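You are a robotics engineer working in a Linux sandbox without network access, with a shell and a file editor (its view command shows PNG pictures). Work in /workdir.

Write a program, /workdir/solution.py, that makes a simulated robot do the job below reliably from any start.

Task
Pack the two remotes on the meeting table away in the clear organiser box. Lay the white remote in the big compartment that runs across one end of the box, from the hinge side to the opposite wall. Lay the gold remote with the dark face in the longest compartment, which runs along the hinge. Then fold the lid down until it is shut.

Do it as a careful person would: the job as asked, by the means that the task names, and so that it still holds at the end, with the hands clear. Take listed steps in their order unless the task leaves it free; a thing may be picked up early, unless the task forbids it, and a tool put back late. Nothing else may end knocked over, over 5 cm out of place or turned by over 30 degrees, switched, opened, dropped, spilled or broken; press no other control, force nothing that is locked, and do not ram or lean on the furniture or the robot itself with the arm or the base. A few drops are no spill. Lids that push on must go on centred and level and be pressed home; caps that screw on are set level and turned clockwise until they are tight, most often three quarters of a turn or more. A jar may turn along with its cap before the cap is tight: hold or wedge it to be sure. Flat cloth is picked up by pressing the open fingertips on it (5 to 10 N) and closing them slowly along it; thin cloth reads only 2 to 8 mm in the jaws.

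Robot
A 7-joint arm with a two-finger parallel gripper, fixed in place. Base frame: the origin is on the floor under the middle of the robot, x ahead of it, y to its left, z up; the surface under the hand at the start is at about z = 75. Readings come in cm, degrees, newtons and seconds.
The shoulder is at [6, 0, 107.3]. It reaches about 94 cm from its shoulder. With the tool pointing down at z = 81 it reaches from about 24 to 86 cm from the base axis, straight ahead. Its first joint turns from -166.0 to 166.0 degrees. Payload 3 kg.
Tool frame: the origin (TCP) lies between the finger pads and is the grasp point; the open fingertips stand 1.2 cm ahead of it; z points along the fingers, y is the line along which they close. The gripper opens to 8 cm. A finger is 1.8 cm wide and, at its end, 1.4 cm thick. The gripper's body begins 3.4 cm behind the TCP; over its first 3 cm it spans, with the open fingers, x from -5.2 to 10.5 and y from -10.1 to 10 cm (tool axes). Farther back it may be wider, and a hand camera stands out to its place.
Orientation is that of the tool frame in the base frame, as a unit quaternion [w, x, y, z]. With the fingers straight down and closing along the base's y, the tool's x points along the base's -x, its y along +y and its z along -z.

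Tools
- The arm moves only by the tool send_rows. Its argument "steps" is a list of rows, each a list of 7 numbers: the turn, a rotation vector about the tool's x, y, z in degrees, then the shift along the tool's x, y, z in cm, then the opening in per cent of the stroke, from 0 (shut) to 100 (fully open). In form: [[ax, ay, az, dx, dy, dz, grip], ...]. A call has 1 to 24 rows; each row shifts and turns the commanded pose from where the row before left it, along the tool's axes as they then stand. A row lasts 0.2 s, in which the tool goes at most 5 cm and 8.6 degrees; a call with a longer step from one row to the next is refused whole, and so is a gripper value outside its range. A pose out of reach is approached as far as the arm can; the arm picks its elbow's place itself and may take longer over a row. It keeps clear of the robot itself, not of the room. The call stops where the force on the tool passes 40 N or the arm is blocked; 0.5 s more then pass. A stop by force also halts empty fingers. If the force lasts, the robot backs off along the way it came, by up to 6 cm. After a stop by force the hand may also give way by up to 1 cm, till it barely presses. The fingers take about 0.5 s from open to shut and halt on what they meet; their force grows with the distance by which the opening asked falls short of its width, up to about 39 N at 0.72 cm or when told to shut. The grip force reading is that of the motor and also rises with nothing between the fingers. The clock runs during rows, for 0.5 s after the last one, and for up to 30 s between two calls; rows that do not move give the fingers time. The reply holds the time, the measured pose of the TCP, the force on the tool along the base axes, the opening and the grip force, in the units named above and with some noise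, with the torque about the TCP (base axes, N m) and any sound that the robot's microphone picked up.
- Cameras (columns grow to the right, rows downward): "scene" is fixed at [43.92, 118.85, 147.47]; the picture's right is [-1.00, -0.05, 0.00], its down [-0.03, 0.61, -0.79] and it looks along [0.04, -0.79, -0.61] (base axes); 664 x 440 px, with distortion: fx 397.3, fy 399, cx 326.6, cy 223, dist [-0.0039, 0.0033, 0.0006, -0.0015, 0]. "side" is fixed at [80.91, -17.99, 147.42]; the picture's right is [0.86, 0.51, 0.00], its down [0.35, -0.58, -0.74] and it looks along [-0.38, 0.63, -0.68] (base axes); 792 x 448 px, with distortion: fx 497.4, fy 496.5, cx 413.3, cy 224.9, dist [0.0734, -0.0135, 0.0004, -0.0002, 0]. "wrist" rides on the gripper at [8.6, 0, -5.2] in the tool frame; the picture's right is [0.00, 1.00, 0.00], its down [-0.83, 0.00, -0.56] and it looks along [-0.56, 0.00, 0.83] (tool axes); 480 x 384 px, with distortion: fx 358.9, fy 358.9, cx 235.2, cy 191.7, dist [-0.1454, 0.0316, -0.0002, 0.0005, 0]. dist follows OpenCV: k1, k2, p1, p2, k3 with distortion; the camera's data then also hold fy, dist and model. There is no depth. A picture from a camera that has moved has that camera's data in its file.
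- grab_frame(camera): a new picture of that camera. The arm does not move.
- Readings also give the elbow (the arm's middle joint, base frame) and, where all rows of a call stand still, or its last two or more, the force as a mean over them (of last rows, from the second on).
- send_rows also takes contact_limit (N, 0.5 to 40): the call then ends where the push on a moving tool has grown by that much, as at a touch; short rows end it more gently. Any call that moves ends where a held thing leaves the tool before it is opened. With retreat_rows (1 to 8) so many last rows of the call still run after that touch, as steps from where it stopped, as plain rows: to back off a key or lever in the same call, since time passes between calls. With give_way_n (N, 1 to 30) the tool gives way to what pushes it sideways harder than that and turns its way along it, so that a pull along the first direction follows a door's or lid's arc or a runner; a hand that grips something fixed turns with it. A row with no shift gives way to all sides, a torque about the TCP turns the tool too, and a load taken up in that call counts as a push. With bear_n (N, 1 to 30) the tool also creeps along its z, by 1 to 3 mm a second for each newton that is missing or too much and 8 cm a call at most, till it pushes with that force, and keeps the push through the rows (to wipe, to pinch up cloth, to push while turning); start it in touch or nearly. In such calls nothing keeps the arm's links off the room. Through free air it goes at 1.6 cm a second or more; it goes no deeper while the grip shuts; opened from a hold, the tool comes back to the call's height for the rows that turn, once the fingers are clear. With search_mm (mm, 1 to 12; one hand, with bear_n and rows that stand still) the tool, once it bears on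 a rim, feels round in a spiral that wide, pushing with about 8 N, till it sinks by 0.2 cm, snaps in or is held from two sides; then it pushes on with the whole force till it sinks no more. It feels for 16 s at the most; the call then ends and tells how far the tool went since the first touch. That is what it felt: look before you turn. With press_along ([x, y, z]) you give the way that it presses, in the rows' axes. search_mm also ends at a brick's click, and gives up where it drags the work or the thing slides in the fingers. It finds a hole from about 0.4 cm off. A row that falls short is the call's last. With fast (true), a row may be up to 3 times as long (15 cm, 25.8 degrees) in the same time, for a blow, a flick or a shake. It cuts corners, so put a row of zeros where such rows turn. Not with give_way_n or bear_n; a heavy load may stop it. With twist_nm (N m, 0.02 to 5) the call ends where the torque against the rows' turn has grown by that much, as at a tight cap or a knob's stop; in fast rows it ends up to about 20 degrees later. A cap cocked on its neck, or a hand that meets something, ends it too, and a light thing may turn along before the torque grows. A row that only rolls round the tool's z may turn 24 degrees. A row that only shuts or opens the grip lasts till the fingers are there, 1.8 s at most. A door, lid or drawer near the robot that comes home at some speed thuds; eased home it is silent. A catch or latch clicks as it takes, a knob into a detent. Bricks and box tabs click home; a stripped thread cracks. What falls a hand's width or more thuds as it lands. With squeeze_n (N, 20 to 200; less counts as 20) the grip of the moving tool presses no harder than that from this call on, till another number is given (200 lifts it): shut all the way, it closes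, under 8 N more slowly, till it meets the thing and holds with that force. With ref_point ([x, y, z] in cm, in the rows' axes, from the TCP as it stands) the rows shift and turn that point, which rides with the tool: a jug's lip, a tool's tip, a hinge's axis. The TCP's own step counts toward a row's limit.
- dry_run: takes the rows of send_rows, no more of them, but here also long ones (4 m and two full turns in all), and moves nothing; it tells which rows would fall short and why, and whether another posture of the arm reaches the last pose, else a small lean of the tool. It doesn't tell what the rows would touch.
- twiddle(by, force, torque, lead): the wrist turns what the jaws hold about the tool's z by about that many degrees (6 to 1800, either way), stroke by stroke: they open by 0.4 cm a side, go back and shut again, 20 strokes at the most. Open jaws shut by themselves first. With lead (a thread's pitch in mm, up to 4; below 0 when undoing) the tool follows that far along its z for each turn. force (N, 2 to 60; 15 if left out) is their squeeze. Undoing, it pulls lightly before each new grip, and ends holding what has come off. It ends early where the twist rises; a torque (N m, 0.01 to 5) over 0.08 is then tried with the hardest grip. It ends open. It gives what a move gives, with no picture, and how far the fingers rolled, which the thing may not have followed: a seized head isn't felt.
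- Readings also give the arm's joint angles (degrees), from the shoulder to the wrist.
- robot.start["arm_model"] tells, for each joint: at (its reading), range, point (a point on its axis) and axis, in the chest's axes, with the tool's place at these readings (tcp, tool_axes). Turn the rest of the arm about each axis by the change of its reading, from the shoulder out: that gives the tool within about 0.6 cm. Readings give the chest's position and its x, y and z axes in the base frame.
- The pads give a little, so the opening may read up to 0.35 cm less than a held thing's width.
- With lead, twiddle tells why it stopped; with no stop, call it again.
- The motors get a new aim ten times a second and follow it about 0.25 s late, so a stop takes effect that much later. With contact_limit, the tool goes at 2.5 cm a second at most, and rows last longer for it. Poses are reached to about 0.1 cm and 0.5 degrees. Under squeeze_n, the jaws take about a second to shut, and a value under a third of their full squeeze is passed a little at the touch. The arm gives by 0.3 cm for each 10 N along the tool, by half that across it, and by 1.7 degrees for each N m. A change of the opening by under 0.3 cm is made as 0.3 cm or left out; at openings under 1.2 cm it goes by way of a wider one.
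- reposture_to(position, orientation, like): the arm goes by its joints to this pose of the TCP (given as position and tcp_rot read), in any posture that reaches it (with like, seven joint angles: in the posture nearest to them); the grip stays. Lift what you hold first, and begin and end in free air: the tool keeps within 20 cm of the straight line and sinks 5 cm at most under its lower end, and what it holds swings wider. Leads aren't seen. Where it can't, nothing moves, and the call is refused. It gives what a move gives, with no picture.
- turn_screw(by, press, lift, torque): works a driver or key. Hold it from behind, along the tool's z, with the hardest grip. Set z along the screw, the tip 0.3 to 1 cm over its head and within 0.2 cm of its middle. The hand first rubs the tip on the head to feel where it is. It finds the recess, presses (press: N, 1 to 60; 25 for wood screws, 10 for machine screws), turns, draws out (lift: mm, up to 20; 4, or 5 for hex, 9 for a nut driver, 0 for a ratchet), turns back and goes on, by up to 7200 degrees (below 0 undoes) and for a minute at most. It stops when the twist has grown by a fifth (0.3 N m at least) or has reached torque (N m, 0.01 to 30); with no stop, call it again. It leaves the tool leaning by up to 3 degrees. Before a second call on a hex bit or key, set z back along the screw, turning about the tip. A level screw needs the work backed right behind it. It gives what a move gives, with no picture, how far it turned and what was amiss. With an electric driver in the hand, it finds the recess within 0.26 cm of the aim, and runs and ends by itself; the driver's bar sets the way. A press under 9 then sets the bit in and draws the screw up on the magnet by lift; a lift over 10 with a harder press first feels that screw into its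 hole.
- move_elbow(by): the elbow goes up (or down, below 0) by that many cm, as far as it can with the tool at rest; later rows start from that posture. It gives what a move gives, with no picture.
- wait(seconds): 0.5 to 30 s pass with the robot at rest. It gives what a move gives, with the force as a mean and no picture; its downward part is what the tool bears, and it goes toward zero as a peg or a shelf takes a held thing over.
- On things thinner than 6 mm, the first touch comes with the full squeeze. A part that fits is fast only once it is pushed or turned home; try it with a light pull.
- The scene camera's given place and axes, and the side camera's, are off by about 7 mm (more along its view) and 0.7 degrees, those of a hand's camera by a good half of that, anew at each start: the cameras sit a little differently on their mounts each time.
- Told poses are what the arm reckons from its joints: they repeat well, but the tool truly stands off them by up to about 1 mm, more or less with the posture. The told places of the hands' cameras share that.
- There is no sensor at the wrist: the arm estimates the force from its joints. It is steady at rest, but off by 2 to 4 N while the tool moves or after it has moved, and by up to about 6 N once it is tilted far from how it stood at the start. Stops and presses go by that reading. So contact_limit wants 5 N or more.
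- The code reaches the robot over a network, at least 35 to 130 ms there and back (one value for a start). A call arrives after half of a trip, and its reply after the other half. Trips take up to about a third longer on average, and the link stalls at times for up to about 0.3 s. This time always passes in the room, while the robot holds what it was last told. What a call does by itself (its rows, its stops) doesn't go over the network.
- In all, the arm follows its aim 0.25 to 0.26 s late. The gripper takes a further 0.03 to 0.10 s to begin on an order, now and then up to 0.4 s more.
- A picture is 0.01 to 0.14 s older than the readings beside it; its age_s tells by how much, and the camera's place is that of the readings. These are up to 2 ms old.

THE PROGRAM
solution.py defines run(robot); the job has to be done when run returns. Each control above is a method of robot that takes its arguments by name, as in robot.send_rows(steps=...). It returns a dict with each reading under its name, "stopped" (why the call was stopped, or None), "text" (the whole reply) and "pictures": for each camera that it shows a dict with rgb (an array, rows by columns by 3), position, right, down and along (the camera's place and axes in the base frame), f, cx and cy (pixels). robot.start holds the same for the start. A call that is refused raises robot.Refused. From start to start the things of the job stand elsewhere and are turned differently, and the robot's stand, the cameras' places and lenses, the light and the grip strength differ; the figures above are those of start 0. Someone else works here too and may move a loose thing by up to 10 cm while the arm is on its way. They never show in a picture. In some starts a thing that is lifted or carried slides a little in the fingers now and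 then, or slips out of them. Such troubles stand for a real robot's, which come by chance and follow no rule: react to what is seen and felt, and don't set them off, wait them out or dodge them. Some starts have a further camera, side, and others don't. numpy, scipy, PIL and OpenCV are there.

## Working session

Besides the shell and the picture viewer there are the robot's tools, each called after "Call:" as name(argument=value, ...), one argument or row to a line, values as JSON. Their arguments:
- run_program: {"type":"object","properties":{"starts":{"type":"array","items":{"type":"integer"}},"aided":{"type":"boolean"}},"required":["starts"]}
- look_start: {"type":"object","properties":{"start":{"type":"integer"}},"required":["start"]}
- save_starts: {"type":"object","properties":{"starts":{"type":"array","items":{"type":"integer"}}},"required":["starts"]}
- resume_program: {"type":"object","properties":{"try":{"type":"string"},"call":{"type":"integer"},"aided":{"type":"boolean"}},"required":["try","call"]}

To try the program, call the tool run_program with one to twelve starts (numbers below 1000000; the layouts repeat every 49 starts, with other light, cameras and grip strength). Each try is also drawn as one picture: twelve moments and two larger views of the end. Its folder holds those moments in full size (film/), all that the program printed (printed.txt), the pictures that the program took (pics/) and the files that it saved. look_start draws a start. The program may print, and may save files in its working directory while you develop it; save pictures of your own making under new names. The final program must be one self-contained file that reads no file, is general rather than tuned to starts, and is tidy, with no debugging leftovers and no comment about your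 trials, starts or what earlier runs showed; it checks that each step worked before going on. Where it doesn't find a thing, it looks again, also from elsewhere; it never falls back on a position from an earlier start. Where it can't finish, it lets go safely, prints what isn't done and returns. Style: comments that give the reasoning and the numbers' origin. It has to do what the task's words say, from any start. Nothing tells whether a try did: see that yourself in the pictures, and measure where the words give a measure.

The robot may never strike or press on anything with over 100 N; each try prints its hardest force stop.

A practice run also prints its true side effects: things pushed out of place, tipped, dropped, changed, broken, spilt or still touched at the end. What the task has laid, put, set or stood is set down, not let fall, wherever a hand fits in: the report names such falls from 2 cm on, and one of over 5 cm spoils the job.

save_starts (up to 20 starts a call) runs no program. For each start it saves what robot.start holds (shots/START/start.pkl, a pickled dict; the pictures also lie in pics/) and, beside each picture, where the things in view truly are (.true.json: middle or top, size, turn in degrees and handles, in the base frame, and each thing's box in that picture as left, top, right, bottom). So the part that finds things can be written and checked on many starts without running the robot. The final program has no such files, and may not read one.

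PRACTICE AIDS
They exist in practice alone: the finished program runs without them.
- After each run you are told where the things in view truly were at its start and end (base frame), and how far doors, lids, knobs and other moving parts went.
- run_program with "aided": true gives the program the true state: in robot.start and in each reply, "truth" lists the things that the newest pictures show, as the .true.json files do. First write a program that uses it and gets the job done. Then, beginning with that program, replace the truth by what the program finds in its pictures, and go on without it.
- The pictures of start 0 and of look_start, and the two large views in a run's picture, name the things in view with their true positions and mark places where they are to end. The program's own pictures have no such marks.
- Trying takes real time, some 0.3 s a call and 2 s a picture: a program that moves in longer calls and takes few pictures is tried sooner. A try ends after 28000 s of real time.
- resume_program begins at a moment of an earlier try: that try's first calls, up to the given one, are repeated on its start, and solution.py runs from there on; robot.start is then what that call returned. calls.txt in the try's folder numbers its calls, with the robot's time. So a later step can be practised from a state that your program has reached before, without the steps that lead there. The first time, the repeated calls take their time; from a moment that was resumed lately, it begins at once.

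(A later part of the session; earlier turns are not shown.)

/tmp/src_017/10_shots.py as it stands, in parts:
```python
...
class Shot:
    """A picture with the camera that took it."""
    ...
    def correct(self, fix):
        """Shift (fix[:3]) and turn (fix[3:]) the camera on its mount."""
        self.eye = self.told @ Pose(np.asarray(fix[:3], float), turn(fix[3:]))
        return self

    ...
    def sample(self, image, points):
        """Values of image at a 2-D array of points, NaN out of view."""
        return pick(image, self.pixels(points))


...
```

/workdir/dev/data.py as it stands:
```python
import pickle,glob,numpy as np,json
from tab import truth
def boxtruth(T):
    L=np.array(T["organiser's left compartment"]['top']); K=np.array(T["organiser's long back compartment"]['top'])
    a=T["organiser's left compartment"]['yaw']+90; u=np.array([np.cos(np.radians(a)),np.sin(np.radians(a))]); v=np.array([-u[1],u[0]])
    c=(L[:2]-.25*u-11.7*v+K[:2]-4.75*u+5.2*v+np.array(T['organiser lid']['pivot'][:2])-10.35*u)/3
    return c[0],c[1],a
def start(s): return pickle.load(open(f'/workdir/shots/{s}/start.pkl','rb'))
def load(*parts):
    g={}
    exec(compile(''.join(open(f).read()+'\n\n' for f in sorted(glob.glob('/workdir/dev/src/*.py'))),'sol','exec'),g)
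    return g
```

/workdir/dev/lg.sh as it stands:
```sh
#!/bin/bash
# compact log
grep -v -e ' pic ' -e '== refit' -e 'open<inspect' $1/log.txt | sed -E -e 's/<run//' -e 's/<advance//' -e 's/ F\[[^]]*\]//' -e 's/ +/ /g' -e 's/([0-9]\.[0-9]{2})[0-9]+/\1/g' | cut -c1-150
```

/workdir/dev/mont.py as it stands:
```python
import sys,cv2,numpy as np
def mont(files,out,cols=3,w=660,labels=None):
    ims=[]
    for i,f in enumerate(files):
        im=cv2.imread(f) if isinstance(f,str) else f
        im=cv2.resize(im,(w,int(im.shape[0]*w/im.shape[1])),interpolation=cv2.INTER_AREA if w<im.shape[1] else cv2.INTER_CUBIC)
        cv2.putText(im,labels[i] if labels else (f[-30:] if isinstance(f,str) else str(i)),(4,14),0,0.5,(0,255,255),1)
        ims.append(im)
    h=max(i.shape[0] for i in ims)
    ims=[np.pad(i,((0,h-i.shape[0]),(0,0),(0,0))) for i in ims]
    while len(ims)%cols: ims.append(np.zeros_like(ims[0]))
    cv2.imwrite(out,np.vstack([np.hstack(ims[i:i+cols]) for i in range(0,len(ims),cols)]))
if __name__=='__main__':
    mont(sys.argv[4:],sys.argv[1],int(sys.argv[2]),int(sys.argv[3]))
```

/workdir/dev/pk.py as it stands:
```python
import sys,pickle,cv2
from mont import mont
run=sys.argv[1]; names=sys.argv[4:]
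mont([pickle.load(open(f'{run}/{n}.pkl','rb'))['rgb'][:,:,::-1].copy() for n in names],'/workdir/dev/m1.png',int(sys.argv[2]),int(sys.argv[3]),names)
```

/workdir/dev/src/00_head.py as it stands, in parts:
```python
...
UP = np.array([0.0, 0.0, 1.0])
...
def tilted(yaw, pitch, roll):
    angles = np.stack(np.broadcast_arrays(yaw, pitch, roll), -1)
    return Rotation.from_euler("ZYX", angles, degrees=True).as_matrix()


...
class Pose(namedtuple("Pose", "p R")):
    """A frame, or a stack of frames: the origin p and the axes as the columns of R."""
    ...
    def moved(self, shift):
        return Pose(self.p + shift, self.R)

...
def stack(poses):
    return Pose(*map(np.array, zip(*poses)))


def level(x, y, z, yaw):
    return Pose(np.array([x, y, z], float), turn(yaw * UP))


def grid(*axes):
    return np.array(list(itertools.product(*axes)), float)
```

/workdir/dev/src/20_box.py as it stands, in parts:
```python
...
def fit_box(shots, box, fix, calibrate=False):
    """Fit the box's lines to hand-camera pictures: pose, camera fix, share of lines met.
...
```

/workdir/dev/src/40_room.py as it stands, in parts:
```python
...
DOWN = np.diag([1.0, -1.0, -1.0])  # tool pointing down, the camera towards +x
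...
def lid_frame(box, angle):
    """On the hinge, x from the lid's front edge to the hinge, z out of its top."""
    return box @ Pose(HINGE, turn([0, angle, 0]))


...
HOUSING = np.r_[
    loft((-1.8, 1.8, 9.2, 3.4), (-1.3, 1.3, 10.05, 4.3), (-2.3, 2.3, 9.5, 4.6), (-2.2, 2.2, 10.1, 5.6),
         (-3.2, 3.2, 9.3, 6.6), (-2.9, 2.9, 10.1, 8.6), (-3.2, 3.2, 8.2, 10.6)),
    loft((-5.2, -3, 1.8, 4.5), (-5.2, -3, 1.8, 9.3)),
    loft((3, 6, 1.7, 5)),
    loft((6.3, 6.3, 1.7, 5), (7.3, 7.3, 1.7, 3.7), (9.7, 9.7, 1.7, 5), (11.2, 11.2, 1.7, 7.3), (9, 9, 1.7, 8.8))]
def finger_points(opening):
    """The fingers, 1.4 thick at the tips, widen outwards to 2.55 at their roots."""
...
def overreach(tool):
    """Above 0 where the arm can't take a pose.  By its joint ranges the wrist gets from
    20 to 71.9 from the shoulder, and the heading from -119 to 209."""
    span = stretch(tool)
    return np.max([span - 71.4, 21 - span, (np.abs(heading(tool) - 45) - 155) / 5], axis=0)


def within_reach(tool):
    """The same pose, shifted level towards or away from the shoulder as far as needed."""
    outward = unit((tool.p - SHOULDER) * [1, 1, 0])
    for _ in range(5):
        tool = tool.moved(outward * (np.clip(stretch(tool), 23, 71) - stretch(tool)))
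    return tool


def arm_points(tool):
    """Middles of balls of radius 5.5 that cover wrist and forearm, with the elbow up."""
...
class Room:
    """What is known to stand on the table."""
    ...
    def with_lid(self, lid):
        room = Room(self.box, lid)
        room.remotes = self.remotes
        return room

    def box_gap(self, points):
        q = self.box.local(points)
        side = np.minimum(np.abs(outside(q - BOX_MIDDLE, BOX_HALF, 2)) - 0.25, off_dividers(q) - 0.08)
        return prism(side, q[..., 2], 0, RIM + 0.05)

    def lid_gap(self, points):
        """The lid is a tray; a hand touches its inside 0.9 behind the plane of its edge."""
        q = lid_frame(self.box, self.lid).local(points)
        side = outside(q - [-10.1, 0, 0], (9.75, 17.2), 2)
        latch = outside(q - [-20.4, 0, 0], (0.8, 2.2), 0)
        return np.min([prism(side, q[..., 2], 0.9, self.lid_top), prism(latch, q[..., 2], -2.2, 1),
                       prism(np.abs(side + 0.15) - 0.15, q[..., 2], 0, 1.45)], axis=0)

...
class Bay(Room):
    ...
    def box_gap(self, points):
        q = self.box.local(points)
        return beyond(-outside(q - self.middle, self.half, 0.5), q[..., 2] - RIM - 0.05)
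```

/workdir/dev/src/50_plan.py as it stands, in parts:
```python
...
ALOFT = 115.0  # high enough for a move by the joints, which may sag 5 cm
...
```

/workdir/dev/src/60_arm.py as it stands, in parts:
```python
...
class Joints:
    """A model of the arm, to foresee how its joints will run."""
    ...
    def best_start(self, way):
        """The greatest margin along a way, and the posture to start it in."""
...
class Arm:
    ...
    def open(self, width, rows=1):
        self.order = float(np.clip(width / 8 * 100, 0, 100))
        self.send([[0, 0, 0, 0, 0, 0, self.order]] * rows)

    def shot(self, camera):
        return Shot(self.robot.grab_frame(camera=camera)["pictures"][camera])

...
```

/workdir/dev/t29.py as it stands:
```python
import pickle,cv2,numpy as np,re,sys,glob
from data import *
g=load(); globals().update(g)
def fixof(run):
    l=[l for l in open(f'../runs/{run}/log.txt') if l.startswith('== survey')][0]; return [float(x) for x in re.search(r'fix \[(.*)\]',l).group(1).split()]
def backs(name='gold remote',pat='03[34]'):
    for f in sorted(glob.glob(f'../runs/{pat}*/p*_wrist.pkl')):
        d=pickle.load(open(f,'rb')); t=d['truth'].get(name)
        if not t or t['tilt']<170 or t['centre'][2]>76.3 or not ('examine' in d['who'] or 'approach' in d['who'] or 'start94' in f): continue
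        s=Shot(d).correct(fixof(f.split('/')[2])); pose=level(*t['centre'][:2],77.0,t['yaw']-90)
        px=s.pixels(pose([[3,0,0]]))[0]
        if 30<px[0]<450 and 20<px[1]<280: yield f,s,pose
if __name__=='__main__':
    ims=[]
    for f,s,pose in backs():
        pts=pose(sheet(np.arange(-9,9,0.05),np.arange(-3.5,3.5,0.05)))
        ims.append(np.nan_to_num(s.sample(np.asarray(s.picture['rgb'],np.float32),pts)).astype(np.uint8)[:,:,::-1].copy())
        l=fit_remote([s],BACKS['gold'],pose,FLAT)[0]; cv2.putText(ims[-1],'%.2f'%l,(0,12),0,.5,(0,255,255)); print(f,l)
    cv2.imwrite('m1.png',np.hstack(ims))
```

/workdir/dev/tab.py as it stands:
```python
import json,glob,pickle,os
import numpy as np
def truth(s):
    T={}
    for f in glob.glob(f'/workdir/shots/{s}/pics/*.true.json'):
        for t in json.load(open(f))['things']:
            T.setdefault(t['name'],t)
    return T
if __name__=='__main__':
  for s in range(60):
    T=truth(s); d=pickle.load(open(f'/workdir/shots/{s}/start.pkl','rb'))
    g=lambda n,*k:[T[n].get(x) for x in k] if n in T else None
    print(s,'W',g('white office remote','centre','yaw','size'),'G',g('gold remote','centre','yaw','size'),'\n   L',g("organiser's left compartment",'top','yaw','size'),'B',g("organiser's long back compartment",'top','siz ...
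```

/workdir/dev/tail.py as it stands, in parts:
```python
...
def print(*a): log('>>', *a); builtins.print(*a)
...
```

```bash
cd /workdir/dev; ./lg.sh ../runs/035_start39 | sed -n 13,40p | cut -c1-135;  for s in 31 39; do ./lg.sh ../runs/035_start$s | grep -A16 ' hold' | cut -c1-135; done
```

```text
#18 t43.9 looks_at<examine<find n11 p[36.57, 65.84, 106.98] w8.0 q[54, 35, 16, 70, -9, 77, 4] 
 examine white 0.94 [-18.06 42.39 76.8 ]
 laying height 3.85
#23 t50.2 open<approach<take<pack n1 p[36.63, 65.86, 107.1] w6.91 q[54, 35, 16, 69, -9, 77, 4] 
#25 t52.2 go<approach<take<pack n6 p[40.38, 71.46, 85.25] w6.91 q[49, 54, 19, 78, -10, 33, -24] 
 close look 0.89 0.08 0.12
#27 t53.8 take<pack n4 p[40.31, 76.4, 79.97] w6.91 q[55, 70, 18, 55, -10, 39, -25] 
#28 t55.8 feel<take<pack n7 p[40.38, 76.33, 76.85] w6.91 q[55, 74, 18, 52, -10, 38, -25] 
#29 t57.2 open<take<pack n1 p[40.38, 76.31, 76.82] w4.89 q[55, 74, 17, 52, -10, 37, -25] 
 lid 86.0 box [58.4 31. ] 0 | [-17.9 42.3 75.9] -91 0 | [-19.8 -18.9 75.9] -93 0
 grip -0.5 1.35 6.9 [ 2.64 0. -0.93] 
#31 t59.1 back_off<take<pack n5 p[40.3, 76.38, 83.42] w4.89 q[54, 66, 18, 58, -10, 41, -24] 
 lid 86.0 box [58.4 31. ] 0 | [-18. 42.4 82.5] -91 1 | [-19.8 -18.9 75.9] -93 0
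 in hand 0.99 [-0.01 -0. -0. ] [0. 0.01 0. ]
#34 t63.7 go<pack n18 p[55.65, 42.73, 85.68] w4.89 q[15, 35, 28, 109, -35, 34, -110] 
 lid 86.0 box [58.4 31. ] 0 | [ 0.4 11.4 86.4] -5 30 | [-19.8 -18.9 75.9] -93 0
 in hand 0.17 [ 0.91 -0. 0.23] [ 0. -1.7 -0. ]
 in hand 0.09 [ 0.36 -0. 0.61] [-0. -8.73 0. ]
 in hand 0.21 [ 0.29 -0. -0.47] [-0. 10.63 0. ]
 in hand 0.01 [-0.22 -0. 1.07] [ 0. -22.15 -0. ]
 in hand 0.21 [ 0.26 -0. -0.54] [ 0. 19.09 -0. ]
>> Mishap: the white remote has slid out of sight
#36 t65.2 open<recover n1 p[55.65, 42.72, 85.69] w4.89 q[14, 35, 28, 109, -35, 34, -111] 
#38 t70.1 go<set_down<recover n20 p[40.33, 76.27, 80.91] w4.89 q[54, 68, 18, 58, -11, 38, -24] 
 lid 86.0 box [58.4 31. ] 0 | [-18. 42.3 80. ] -90 0 | [-19.8 -18.9 75.9] -93 0
#39 t72.5 feel<set_down<recover n9 p[40.38, 76.21, 76.82] w4.89 q[55, 74, 18, 53, -11, 37, -25] 
 lid 86.0 box [58.4 31. ] 0 | [-17.9 42.2 75.9] -91 0 | [-19.8 -18.9 75.9] -93 0
#40 t73.8 open<let_go<set_down<recover n3 p[40.38, 76.19, 76.74] w6.09 q[55, 74, 18, 52, -10, 37, -25] 
 hold Hold(lean=54, v=3.6, side=-1) 25.23 54 10 [-92.79 25.82 30.17 77.31 -17.68 71.39 -61.41]
#148 t251.7 reposture<swing_lid n3 p[22.02, -46.11, 115.04] w8.0 q[-77, -13, 5, 121, 1, 72, -1] 
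#149 t253.9 reposture_to reposture<reposture<swing_lid n0 p[29.46, -67.36, 114.96] w8.0 q[-90, 25, 27, 77, -16, 71, -62] 
#151 t255.1 open<swing_lid n1 p[29.5, -67.36, 114.93] w5.2 q[-90, 25, 27, 77, -16, 71, -62] 
#152 t256.4 swing_lid n3 p[29.59, -67.31, 106.44] w5.2 q[-90, 27, 25, 88, -17, 59, -60] 
#153 t258.2 swing_lid n6 p[29.44, -69.73, 100.07] w5.2 q[-90, 34, 24, 87, -21, 53, -59] 
#154 t263.3 swing_lid n22 p[29.55, -55.17, 95.99] w5.2 q[-70, 11, 2, 128, -118, 21, 43] 
 lid 42.7 box [ 26. -58.4] -90 | [-0. 11.5 76.1] -1 0 | [ 4. -9. 76.1] -82 0
#155 t267.7 swing_lid n19 p[29.55, -49.78, 84.45] w5.21 q[-67, 20, 5, 134, -134, 34, 66] 
 lid 5.0 box [ 26. -58.5] -90 | [ 0. 11.5 76.1] -1 0 | [ 4. -9. 76.1] -82 0
#156 t272.8 swing_lid n22 p[29.68, -46.75, 83.14] w5.2 q[-66, 20, 6, 138, -134, 38, 69] thud 
 lid -0.0 box [ 26. -58.5] -90 | [ 0. 11.5 76.1] -1 0 | [ 4. -9. 76.1] -82 0
#157 t273.6 swing_lid n1 p[29.58, -46.5, 83.3] w5.2 q[-66, 19, 6, 139, -135, 38, 69] 
#158 t275.9 reposture<untwist<inspect n8 p[29.54, -46.52, 114.96] w5.2 q[-66, -22, 2, 144, -70, 22, -5] 
#159 t278.3 reposture_to reposture<reposture<untwist<inspect n0 p[26.35, -40.15, 114.99] w5.2 q[-62, -20, 0, 128, 0, 72, -45] 
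#161 t280.7 go<inspect n8 p[22.01, -46.09, 106.94] w5.2 q[-70, -10, -1, 130, 0, 60, 0] 
 met 0.57 [ 25.94 -58.53 0. ] -90.48
 hold Hold(lean=54, v=3.6, side=-1) 36.85 54 10 [ 30.47 21.48 0.28 80.06 -5.55 69.94 -57.58]
#172 t324.5 reposture<swing_lid n2 p[62.9, 16.71, 114.96] w8.0 q[-20, 7, 39, 100, -4, 74, -80] 
#173 t327.4 reposture_to reposture<reposture<swing_lid n0 p[67.29, 34.48, 114.99] w8.0 q[29, 22, 2, 80, -6, 70, -57] 
#175 t328.5 open<swing_lid n1 p[67.29, 34.48, 114.99] w5.21 q[29, 22, 2, 80, -6, 70, -57] 
#176 t329.6 swing_lid n3 p[67.29, 34.51, 106.33] w5.21 q[29, 23, 2, 90, -7, 58, -56] 
#177 t331.4 swing_lid n6 p[69.73, 34.48, 100.15] w5.21 q[28, 30, 2, 90, -8, 51, -56] 
#178 t336.4 swing_lid n22 p[55.04, 34.75, 96.03] w5.21 q[57, 12, -20, 128, -99, 27, 39] 
 lid 43.0 box [58.4 31. ] 0 | [ 1. 11.6 76.1] 179 0 | [ 4.3 -5.8 76.1] 81 0
#179 t340.8 swing_lid n19 p[49.68, 34.55, 84.41] w5.21 q[62, 23, -18, 132, -114, 33, 64] 
 lid 5.1 box [58.4 31. ] 0 | [ 1. 11.6 76.1] 179 0 | [ 4.4 -5.8 76.1] 81 0
#180 t345.7 swing_lid n22 p[46.7, 34.6, 82.97] w5.21 q[63, 23, -16, 134, -114, 35, 67] thud 
 lid -0.0 box [58.4 31. ] 0 | [ 1. 11.5 76.1] 179 0 | [ 4.4 -5.8 76.1] 81 0
#181 t346.7 swing_lid n2 p[46.48, 34.53, 83.33] w5.21 q[64, 22, -16, 135, -113, 36, 66] 
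#182 t349.6 reposture<untwist<inspect n8 p[46.49, 34.58, 114.94] w5.21 q[67, -19, -18, 138, -74, 45, 8] 
#183 t352.1 reposture_to reposture<reposture<untwist<inspect n0 p[40.24, 29.19, 114.97] w5.21 q[41, -20, 0, 128, 0, 72, -45] 
#185 t354.4 go<inspect n8 p[47.12, 24.81, 106.97] w5.21 q[31, -11, 0, 131, 0, 60, 0] 
 met 0.67 [58.39 30.92 0. ] -0.11
```

```bash
cd /workdir/dev; for s in 31 32 43 40 44 48 38 33; do echo == $s; grep -B2 -A3 'open<let_go<pack' ../runs/035_start$s/log.txt | tail -6 | sed -E -e 's/.*\|.*\|/   gold/' -e 's/ q\[.*\]//' -e 's/<pack<advance//' -e 's/ +/ /g' | tr '\n' ' ' | cut -c1-330; echo; done; python3 pk.py ../runs 3 480 035_start39/p030_wrist 035_start39/p032_wrist 035_start39/p035_wrist
```

```text
== 31
#139 t234.0 feel n14 p[12.54, -61.87, 83.03] F[-0.9, 2.8, 0.1] w4.64   gold [ 3.3 -8.4 80. ] -71 39 #140 t235.4 open<let_go n3 p[12.49, -61.94, 82.93] F[-1.1, 2.3, -1.2] w5.24   gold [ 4. -9. 76.1] -82 0 #141 t237.0 back_off<let_go n5 p[12.41, -61.35, 89.57] F[-1.2, 2.3, -0.3] w5.24  #142 t239.5 reposture<untwist<inspect n8 p[12

== 32
#64 t111.2 feel n14 p[61.97, 26.48, 83.1] F[1.4, 0.5, 1.6] w4.65   gold [ 3.7 -4.5 80.1] -106 39 #65 t112.6 open<let_go n3 p[61.97, 26.47, 83.1] F[1.3, 0.5, 2.2] w5.24   gold [ 4.1 -3.6 76.1] -94 0 #66 t114.2 back_off<let_go n5 p[61.26, 26.55, 89.52] F[0.8, 0.4, 0.2] w5.24  #68 t117.8 go<inspect n12 p[46.66, 20.62, 106.98] F[1.7

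== 43
#83 t144.1 feel n14 p[61.86, 32.05, 83.05] F[-0.2, -0.3, 0.3] w4.66   gold [ 3.5 -4. 80. ] 73 39 #84 t145.3 open<let_go n3 p[61.87, 32.06, 83.08] F[-0.3, -0.2, 0.5] w5.16   gold [ 4. -3.4 76.1] 85 0 #85 t146.8 back_off<let_go n5 p[61.37, 32.06, 89.52] F[1.1, -0.3, 0.4] w5.16  #87 t150.1 go<inspect n12 p[47.12, 24.77, 107.01] F[-

== 40
#63 t109.4 feel n14 p[61.96, 31.2, 83.01] F[0.9, 3.3, 1.9] w4.64   gold [ 3.5 -4.8 80. ] 73 39 #64 t110.6 open<let_go n3 p[61.95, 31.2, 83.01] F[0.8, 3.6, 2.6] w5.24   gold [ 4.1 -4.3 76.1] 83 0 #65 t112.2 back_off<let_go n5 p[61.32, 31.15, 89.63] F[3.0, 1.4, -0.9] w5.24  #67 t115.5 go<inspect n12 p[47.2, 24.83, 106.96] F[1.9, 1

== 44
#64 t125.4 feel n13 p[62.02, 31.52, 83.23] F[-0.1, 0.3, 0.4] w4.65   gold [ 3.7 -4.4 80.2] -106 39 #65 t126.6 open<let_go n3 p[62.01, 31.52, 83.22] F[-1.0, 0.4, 1.1] w5.25   gold [ 4.2 -3.7 76.1] -96 0 #66 t128.2 back_off<let_go n5 p[61.41, 31.43, 89.53] F[0.1, 1.5, 1.9] w5.25  #68 t131.9 go<inspect n12 p[47.17, 24.81, 107.02] F

== 48
#62 t107.3 feel n14 p[61.69, 36.5, 83.05] F[1.2, -0.6, -1.6] w4.64   gold [ 3.5 -4.4 80.1] -106 39 #63 t108.7 open<let_go n3 p[61.69, 36.49, 83.06] F[1.0, -0.8, -0.8] w5.15   gold [ 4.2 -3.9 76.1] -96 0 #64 t110.3 back_off<let_go n5 p[61.28, 36.33, 89.5] F[0.0, -0.2, -1.5] w5.15  #66 t113.5 go<inspect n12 p[47.42, 29.0, 107.09] 

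== 38
#62 t106.5 feel n13 p[67.04, 33.71, 82.98] F[1.8, -0.9, -3.5] w4.68   gold [ 3.6 -7.3 79.8] -105 34 #63 t107.7 open<let_go n3 p[67.03, 33.72, 82.99] F[1.6, -0.8, -2.9] w5.18   gold [ 4.1 -6.9 76.1] -100 0 #64 t109.3 back_off<let_go n5 p[66.56, 33.7, 89.46] F[0.1, -0.9, -2.5] w5.18  #66 t112.5 go<inspect n10 p[52.31, 29.68, 107.0

== 33
#149 t268.1 feel n14 p[66.39, 57.0, 82.89] F[-0.4, -0.4, -0.3] w4.66   gold [ 3.5 -7.3 80. ] 109 39 #150 t269.5 open<let_go n3 p[66.38, 57.0, 82.83] F[-0.2, -0.1, 0.4] w5.25   gold [ 4. -8.2 76.1] 96 0 #151 t271.1 back_off<let_go n5 p[66.38, 56.48, 89.29] F[-0.1, -1.5, -0.1] w5.25  #153 t273.7 go<inspect n9 p[46.01, 43.42, 106.9
```

View /workdir/dev/m1.png

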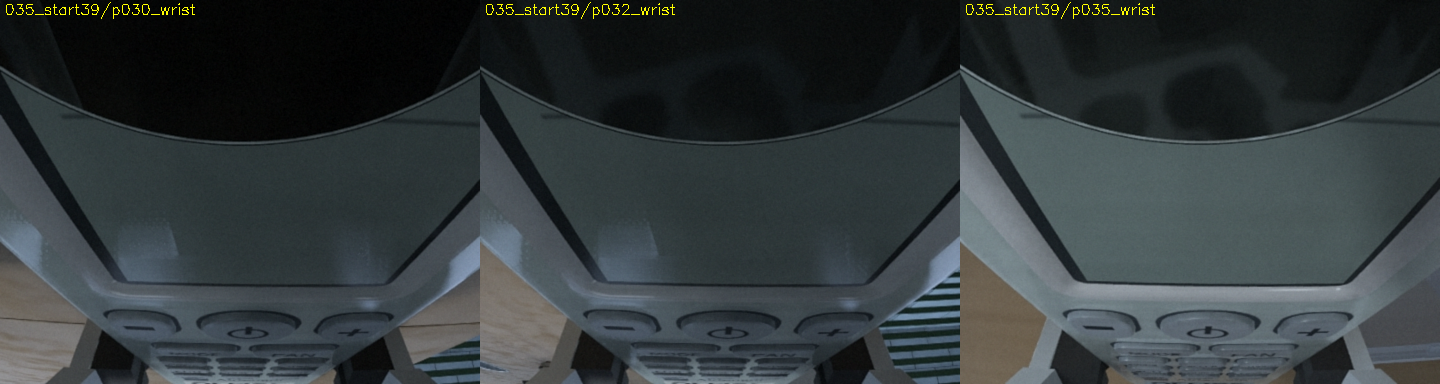

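```bash
cd /workdir/dev; grep ' pic ' ../runs/035_start37/log.txt | grep -E 'inspect|fixed' | tail -14 | tr '\n' ';'; python3 pk.py ../runs 3 600 035_start37/p038_wrist 035_start37/p039_scene 035_start37/p046_wrist 034_start13/p050_wrist 034_start13/p051_scene 035_start37/p014_wrist; grep -n -B6 -m1 ' hold' ../runs/035_start37/log.txt | cut -c1-120
```

```text
#99 pic side fixed_shots<find<advance;#121 pic wrist look<inspect;#122 pic scene fixed_shots<find<advance;#123 pic side fixed_shots<find<advance;#148 pic wrist look<inspect;#149 pic scene fixed_shots<find<advance;#150 pic side fixed_shots<find<advance;#181 pic wrist look<inspect;#197 pic wrist look<inspect;#213 pic wrist look<inspect;#229 pic wrist look<inspect;#245 pic wrist look<inspect;#261 pic wrist look<inspect;#277 pic wrist look<inspect;237-#181 pic wrist look<inspect
238-   met 0.78125 [60.18 25.63  0.  ] -3.22843828649163
239-== refit_box box [60.18 25.63] -3.23 fix [-0.02 -0.06 -0.23 -0.01  0.22  0.19] 0.0s True
240-   label 0.16818482 [ 0.6  -0.    2.52]
241-   in place white 0.91163915 [ 0.09 11.56 77.  ]
242-   in place gold 0.7799857 [ 4.46 -2.32 77.  ]
243:   hold Hold(lean=54, v=3.6, side=-1) 34.25070609280484 54 10 [ 25.37  19.51   0.29  82.99  -5.26  68.8  -59.6 ]
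```

View /workdir/dev/m1.png

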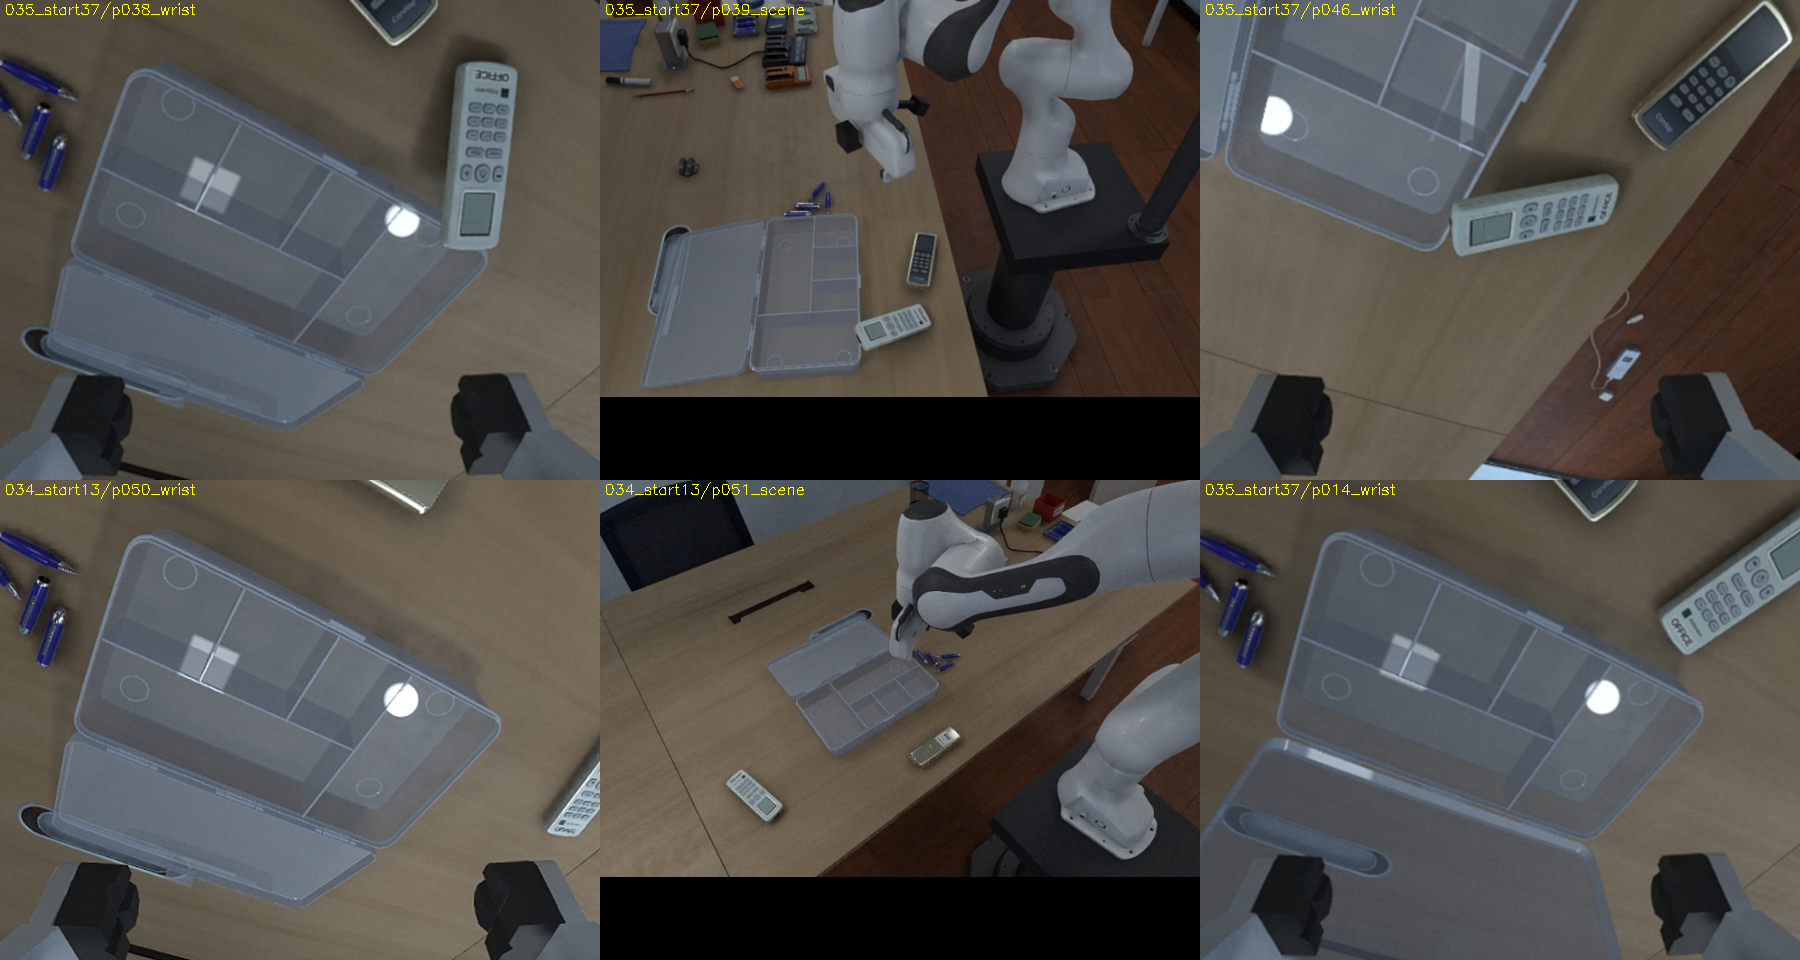

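```bash
cd /workdir/dev; export OMP_NUM_THREADS=1 OPENBLAS_NUM_THREADS=1; cat > t31.py <<'E'
from t29 import *
def lid_shows(shot, box, angle):
    lid = lid_frame(box, angle)
    rs=np.arange(-17, -2.5, 0.5)
    out=[]
    for side in (-1,1):
        inner, outer = (shot.sample(cv2.GaussianBlur(shot.blueness,(0,0),1), lid(grid(rs, [side * v], [0.5]))[None])[0] for v in (16.4, 18.3))
        out.append(inner-outer)
    out=np.array(out)
    return np.nanmedian(out,axis=1),np.isfinite(out).mean(axis=1), (out>0.06).mean()
import collections,warnings; warnings.simplefilter('ignore')
R=collections.defaultdict(list)
for f in sorted(glob.glob('../runs/0[23][4567]*/p*_wrist.pkl')):
    d=pickle.load(open(f,'rb'))
    if 'who' not in d or 'inspect' not in d['who'] or 'survey' in d['who'] or 'organiser lid' not in d['truth']: continue
    s=Shot(d).correct(fixof(f.split('/')[2])); b=boxtruth(d['truth']); box=fit_box([s],level(b[0],b[1],0,b[2]),fixof(f.split('/')[2]))[0]
    a=d['truth']['organiser lid']['now']; m,k,sh=lid_shows(s,box,191.7); m2,k2,sh2=lid_shows(s,box,86)
    R[round(a/20)*20].append((f[8:],*m,*k,sh,sh2))
for a,L in R.items():
    X=np.array([l[1:] for l in L],float); print(a,len(L)); print(np.nanpercentile(X,[0,5,50,95,100],axis=0).round(2))
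E
python3 t31.py
cat > t32.py <<'E'
from data import *
g=load(); globals().update(g)
np.set_printoptions(precision=0,suppress=True,linewidth=200)
J=Joints(start(0)); J.range[5,0]=0
B=sorted({tuple(np.round(boxtruth(truth(s)))) for s in range(49)})
for b in B:
    box=level(b[0],b[1],0,b[2]); room=Room(box,191.7); out=[]
    for side,r,lean in itertools.product((-1,1),(7,10,13),(-10,5,20)):
        pinch=Pose(np.array([-r,side*17.05,-0.45]),tilted(0,lean,0)@tilted(180,0,0))
        A=np.linspace(191.7,85.5,19); arc=[lid_frame(box,a)@pinch for a in A]
        way=[arc[0].moved(-5*arc[0].R[:,2])]+arc+[arc[-1].moved(-5*arc[-1].R[:,2])]
        T=stack(way)
        if overreach(T).max()>0: continue
        gap=min(room.box_gap(T(HOUSING)).min(),room.box_gap(arm_points(T)).min()-5.7,(arm_points(T)[...,2].min()-5.7-77))
        top=within_reach(way[0].moved(UP*(ALOFT-way[0].p[2])))
        m,q=J.best_start([top]+way)
        out.append(f'{side},{r},{lean}: g{gap:.1f} m{m:.0f}')
    print(b,' | '.join(out))
E
python3 t32.py
```

```text
(np.float64(23.0), np.float64(60.0), np.float64(45.0)) -1,7,-10: g-3.7 m-19 | -1,10,-10: g-0.7 m-17 | -1,13,-10: g2.3 m-15
(np.float64(26.0), np.float64(-58.0), np.float64(270.0)) -1,7,-10: g-3.7 m-41 | -1,10,-10: g-0.7 m-38
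(np.float64(26.0), np.float64(-53.0), np.float64(270.0)) -1,7,-10: g-3.7 m-42 | -1,7,5: g1.2 m-31 | -1,10,-10: g-0.7 m-39 | -1,13,-10: g2.3 m-36
(np.float64(44.0), np.float64(53.0), np.float64(90.0)) 
(np.float64(48.0), np.float64(42.0), np.float64(45.0)) 1,7,-10: g-3.6 m-13
(np.float64(53.0), np.float64(26.0), np.float64(0.0)) -1,7,-10: g-3.7 m-27 | -1,7,5: g1.2 m-17 | -1,7,20: g2.9 m-8 | -1,10,-10: g-0.7 m-25 | -1,10,5: g4.2 m-14 | -1,13,-10: g2.3 m-22 | -1,13,5: g7.2 m-10 | 1,7,-10: g-3.6 m24
(np.float64(53.0), np.float64(31.0), np.float64(0.0)) -1,7,-10: g-3.7 m-16 | -1,7,5: g1.2 m-8 | -1,10,-10: g-0.7 m-14 | -1,10,5: g4.2 m-5 | -1,13,-10: g2.3 m-12 | -1,13,5: g7.2 m-2
(np.float64(53.0), np.float64(36.0), np.float64(0.0)) -1,7,-10: g-3.7 m-7 | -1,7,5: g1.2 m0 | -1,10,-10: g-0.7 m-5 | -1,10,5: g4.2 m3 | -1,13,-10: g2.3 m-4
(np.float64(54.0), np.float64(53.0), np.float64(90.0)) 
(np.float64(55.0), np.float64(28.0), np.float64(45.0)) 1,7,-10: g-3.6 m-44 | 1,7,5: g1.2 m-33 | 1,10,-10: g-0.7 m-40 | 1,13,-10: g2.3 m-37
(np.float64(55.0), np.float64(35.0), np.float64(45.0)) 1,7,-10: g-3.6 m-31
(np.float64(58.0), np.float64(26.0), np.float64(0.0)) -1,7,-10: g-3.7 m-28 | -1,7,5: g1.2 m-18 | -1,10,-10: g-0.7 m-26 | -1,13,-10: g2.3 m-23
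(np.float64(58.0), np.float64(31.0), np.float64(0.0)) -1,7,-10: g-3.7 m-18 | -1,7,5: g1.2 m-10 | -1,10,-10: g-0.7 m-16 | -1,13,-10: g2.3 m-14
(np.float64(58.0), np.float64(36.0), np.float64(0.0)) -1,7,-10: g-3.7 m-9 | -1,7,5: g1.2 m-2 | -1,10,-10: g-0.7 m-7 | -1,13,-10: g2.3 m-4
(np.float64(62.0), np.float64(28.0), np.float64(45.0)) 
(np.float64(62.0), np.float64(42.0), np.float64(45.0)) 
(np.float64(63.0), np.float64(26.0), np.float64(0.0)) -1,7,-10: g-3.7 m-28 | -1,10,-10: g-0.7 m-26
(np.float64(63.0), np.float64(31.0), np.float64(0.0)) -1,7,-10: g-3.7 m-18 | -1,10,-10: g-0.7 m-16
(np.float64(63.0), np.float64(36.0), np.float64(0.0)) -1,7,-10: g-3.7 m-10
(np.float64(67.0), np.float64(-23.0), np.float64(-45.0)) -1,7,-10: g-3.7 m-26
(np.float64(69.0), np.float64(21.0), np.float64(45.0)) Traceback (most recent call last):
  File "/workdir/dev/t31.py", line 16, in <module>
    s=Shot(d).correct(fixof(f.split('/')[2])); b=boxtruth(d['truth']); box=fit_box([s],level(b[0],b[1],0,b[2]),fixof(f.split('/')[2]))[0]
                      ~~~~~^^^^^^^^^^^^^^^^^
  File "/workdir/dev/t29.py", line 5, in fixof
    l=[l for l in open(f'../runs/{run}/log.txt') if l.startswith('== survey')][0]; return [float(x) for x in re.search(r'fix \[(.*)\]',l).group(1).split()]
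      ~~~~~~~~~~~~~~~~~~~~~~~~~~~~~~~~~~~~~~~~~~~~~~~~~~~~~~~~~~~~~~~~~~~~~~~~^^^
IndexError: list index out of range
```

```bash
cd /workdir/dev; export OMP_NUM_THREADS=1 OPENBLAS_NUM_THREADS=1; sed -i "s#0\[23\]\[4567\]\*/#0*/#; s#    d=pickle.load(open(f,'rb'))#    if f[8:11] not in ('026','027','034','035'): continue\n    d=pickle.load(open(f,'rb'))#" t31.py; python3 t31.py
cat > t32.py <<'E'
from data import *
import collections
g=load(); globals().update(g)
np.set_printoptions(precision=0,suppress=True,linewidth=200)
J=Joints(start(0)); J.range[5,0]=0
B=collections.Counter(tuple(map(int,np.round(boxtruth(truth(s))))) for s in range(49))
FALLEN=191.7
def plan_lift(box, side, skew):
    angles = np.r_[FALLEN + 3, np.linspace(FALLEN, 85.7, 19)]
    way=[]
    for angle in angles:
        lean = np.interp(angle, [130, 175], [70, 52])
        R = box.R @ tilted(side * (90 + skew), lean, 0) @ tilted(180,0,0) @ DOWN
        edge = lid_frame(box, angle)([-np.interp(angle, [90, 115], [11, 4.7]), side * 17.2, 1.45])
        way.append(Pose(edge - R @ [0.9, -1.4*side, 0], R))
    out = box.R @ [0, side, 0]
    return [way[0].moved(2.5 * out + 9*UP), way[0].moved(2.5 * out)] + way + [way[-1].moved(box.R @ [1.5,0,0]), way[-1].moved(box.R @ [1.5,0,0]+4*out)], np.r_[FALLEN,FALLEN,FALLEN,angles[1:],86,86]
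for b,n in sorted(B.items()):
    box=level(b[0],b[1],0,b[2]); room=Room(box,191.7); out=[]
    for side,skew in itertools.product((-1,1),(-10,0,10,20,30)):
        way,A=plan_lift(box,side,skew)
        T=stack(way)
        if overreach(T).max()>0: continue
        gap=min(room.box_gap(T(HOUSING)).min(),room.box_gap(arm_points(T)).min()-5.7)
        lg=min(room.with_lid(a).lid_gap(t(HOUSING)).min() for a,t in zip(A,way))
        fg=[room.with_lid(a).lid_gap(t(finger_points(0))).min() for a,t in zip(A,way)]
        top=within_reach(way[0].moved(UP*(ALOFT-way[0].p[2])))
        m,q=J.best_start([top]+way)
        out.append(f'{side},{skew}: g{gap:.1f} l{lg:.1f} m{m:.0f}')
        if b==(58,26,0) and skew==0: print(side,way[2].R.round(2).tolist(), T(HOUSING)[...,2].min().round(2),T(finger_points(0))[...,2].min().round(2),np.round(fg,1).tolist())
    print(b,n,' | '.join(out))
E
python3 t32.py
```

```text
80 198
[[-0.02 -0.03  0.9   1.    0.    0.26]
 [-0.01 -0.01  1.    1.    0.    0.34]
 [-0.    0.    1.    1.    0.07  0.53]
 [ 0.    0.01  1.    1.    0.15  0.69]
 [ 0.    0.13  1.    1.    0.36  0.83]]
0 58
[[-0.01 -0.04  1.    1.    0.    0.  ]
 [-0.   -0.01  1.    1.    0.    0.  ]
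 [ 0.   -0.    1.    1.    0.    0.01]
 [ 0.01  0.    1.    1.    0.06  0.09]
 [ 0.08  0.09  1.    1.    0.31  0.14]]
200 23
[[0.43 0.27 1.   1.   1.   0.05]
 [0.43 0.27 1.   1.   1.   0.05]
 [0.43 0.28 1.   1.   1.   0.07]
 [0.44 0.29 1.   1.   1.   0.09]
 [0.44 0.29 1.   1.   1.   0.09]]
(23, 60, 45) 1 -1,-10: g3.4 l0.9 m37 | -1,0: g2.2 l1.3 m42 | -1,10: g0.4 l0.8 m43 | -1,20: g-0.1 l0.2 m41 | -1,30: g-0.2 l0.0 m36
(26, -58, 270) 1 -1,-10: g3.4 l0.9 m24 | -1,0: g2.2 l1.3 m33 | -1,10: g0.4 l0.8 m39 | -1,20: g-0.1 l0.2 m40 | -1,30: g-0.2 l0.0 m39
(26, -53, 270) 1 -1,-10: g3.4 l0.9 m36 | -1,0: g2.2 l1.3 m42 | -1,10: g0.4 l0.8 m46 | -1,20: g-0.1 l0.2 m44 | -1,30: g-0.2 l0.0 m42
(44, 53, 90) 1 1,-10: g3.4 l0.9 m40 | 1,0: g2.2 l1.3 m44 | 1,10: g0.4 l0.8 m46 | 1,20: g-0.1 l0.2 m46 | 1,30: g-0.2 l0.0 m40
(48, 42, 45) 1 -1,20: g-0.1 l0.2 m27 | -1,30: g-0.2 l0.0 m33 | 1,20: g-0.1 l0.2 m27 | 1,30: g-0.2 l0.0 m33
(53, 26, 0) 1 -1,-10: g3.4 l0.9 m48 | -1,0: g2.2 l1.3 m51 | -1,10: g0.4 l0.8 m48 | -1,20: g-0.1 l0.2 m43 | -1,30: g-0.2 l0.0 m37
(53, 31, 0) 4 -1,-10: g3.4 l0.9 m49 | -1,0: g2.2 l1.3 m50 | -1,10: g0.4 l0.8 m46 | -1,20: g-0.1 l0.2 m40 | -1,30: g-0.2 l0.0 m35
(53, 36, 0) 1 -1,-10: g3.4 l0.9 m49 | -1,0: g2.2 l1.3 m48 | -1,10: g0.4 l0.8 m44 | -1,20: g-0.1 l0.2 m38 | -1,30: g-0.2 l0.0 m32
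(54, 53, 90) 2 1,-10: g3.4 l0.9 m38 | 1,0: g2.2 l1.3 m42 | 1,10: g0.4 l0.8 m43 | 1,20: g-0.1 l0.2 m43 | 1,30: g-0.2 l0.0 m33
(55, 28, 45) 1 -1,30: g-0.2 l0.0 m24 | 1,-10: g3.4 l0.9 m30 | 1,0: g2.2 l1.3 m37 | 1,10: g0.4 l0.8 m42 | 1,20: g-0.1 l0.2 m46 | 1,30: g-0.2 l0.0 m47
(55, 35, 45) 1 -1,30: g-0.2 l0.0 m19 | 1,0: g2.2 l1.3 m20 | 1,10: g0.4 l0.8 m30 | 1,20: g-0.1 l0.2 m36 | 1,30: g-0.2 l0.0 m40
-1 [[0.0, 1.0, -0.0], [0.62, 0.0, 0.79], [0.79, -0.0, -0.62]] 75.67 75.55 [5.4, 1.8, 0.2, 0.1, 0.1, 0.1, -0.1, -0.3, -0.2, -0.2, -0.2, -0.2, -0.3, -0.3, -0.2, -0.2, -0.2, -0.2, -0.2, -0.2, -0.1, -0.2, -0.1, 2.9]
(58, 26, 0) 4 -1,-10: g3.4 l0.9 m41 | -1,0: g2.2 l1.3 m45 | -1,10: g0.4 l0.8 m46 | -1,20: g-0.1 l0.2 m43 | -1,30: g-0.2 l0.0 m39
(58, 31, 0) 14 -1,-10: g3.4 l0.9 m42 | -1,0: g2.2 l1.3 m46 | -1,10: g0.4 l0.8 m45 | -1,20: g-0.1 l0.2 m42 | -1,30: g-0.2 l0.0 m37
(58, 36, 0) 7 -1,-10: g3.4 l0.9 m42 | -1,0: g2.2 l1.3 m45 | -1,10: g0.4 l0.8 m43 | -1,20: g-0.1 l0.2 m40 | -1,30: g-0.2 l0.0 m34
(62, 28, 45) 1 1,0: g2.2 l1.3 m30 | 1,10: g0.4 l0.8 m36 | 1,20: g-0.1 l0.2 m40 | 1,30: g-0.2 l0.0 m42
(62, 42, 45) 1 
(63, 26, 0) 2 -1,-10: g3.4 l0.9 m31 | -1,0: g2.2 l1.3 m37 | -1,10: g0.4 l0.8 m41 | -1,20: g-0.1 l0.2 m40 | -1,30: g-0.2 l0.0 m37
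(63, 31, 0) 1 -1,-10: g3.4 l0.9 m32 | -1,0: g2.2 l1.3 m38 | -1,10: g0.4 l0.8 m40 | -1,20: g-0.1 l0.2 m39 | -1,30: g-0.2 l0.0 m35
(63, 36, 0) 1 -1,-10: g3.4 l0.9 m33 | -1,0: g2.2 l1.3 m38 | -1,10: g0.4 l0.8 m39 | -1,20: g-0.1 l0.2 m38 | -1,30: g-0.2 l0.0 m32
(67, -23, -45) 1 -1,-10: g3.4 l0.9 m24 | -1,0: g2.2 l1.3 m33 | -1,10: g0.4 l0.8 m38 | -1,20: g-0.1 l0.2 m38 | -1,30: g-0.2 l0.0 m36
(69, 21, 45) 2 1,-10: g3.4 l0.9 m25 | 1,0: g2.2 l1.3 m33 | 1,10: g0.4 l0.8 m38 | 1,20: g-0.1 l0.2 m41 | 1,30: g-0.2 l0.0 m42
```

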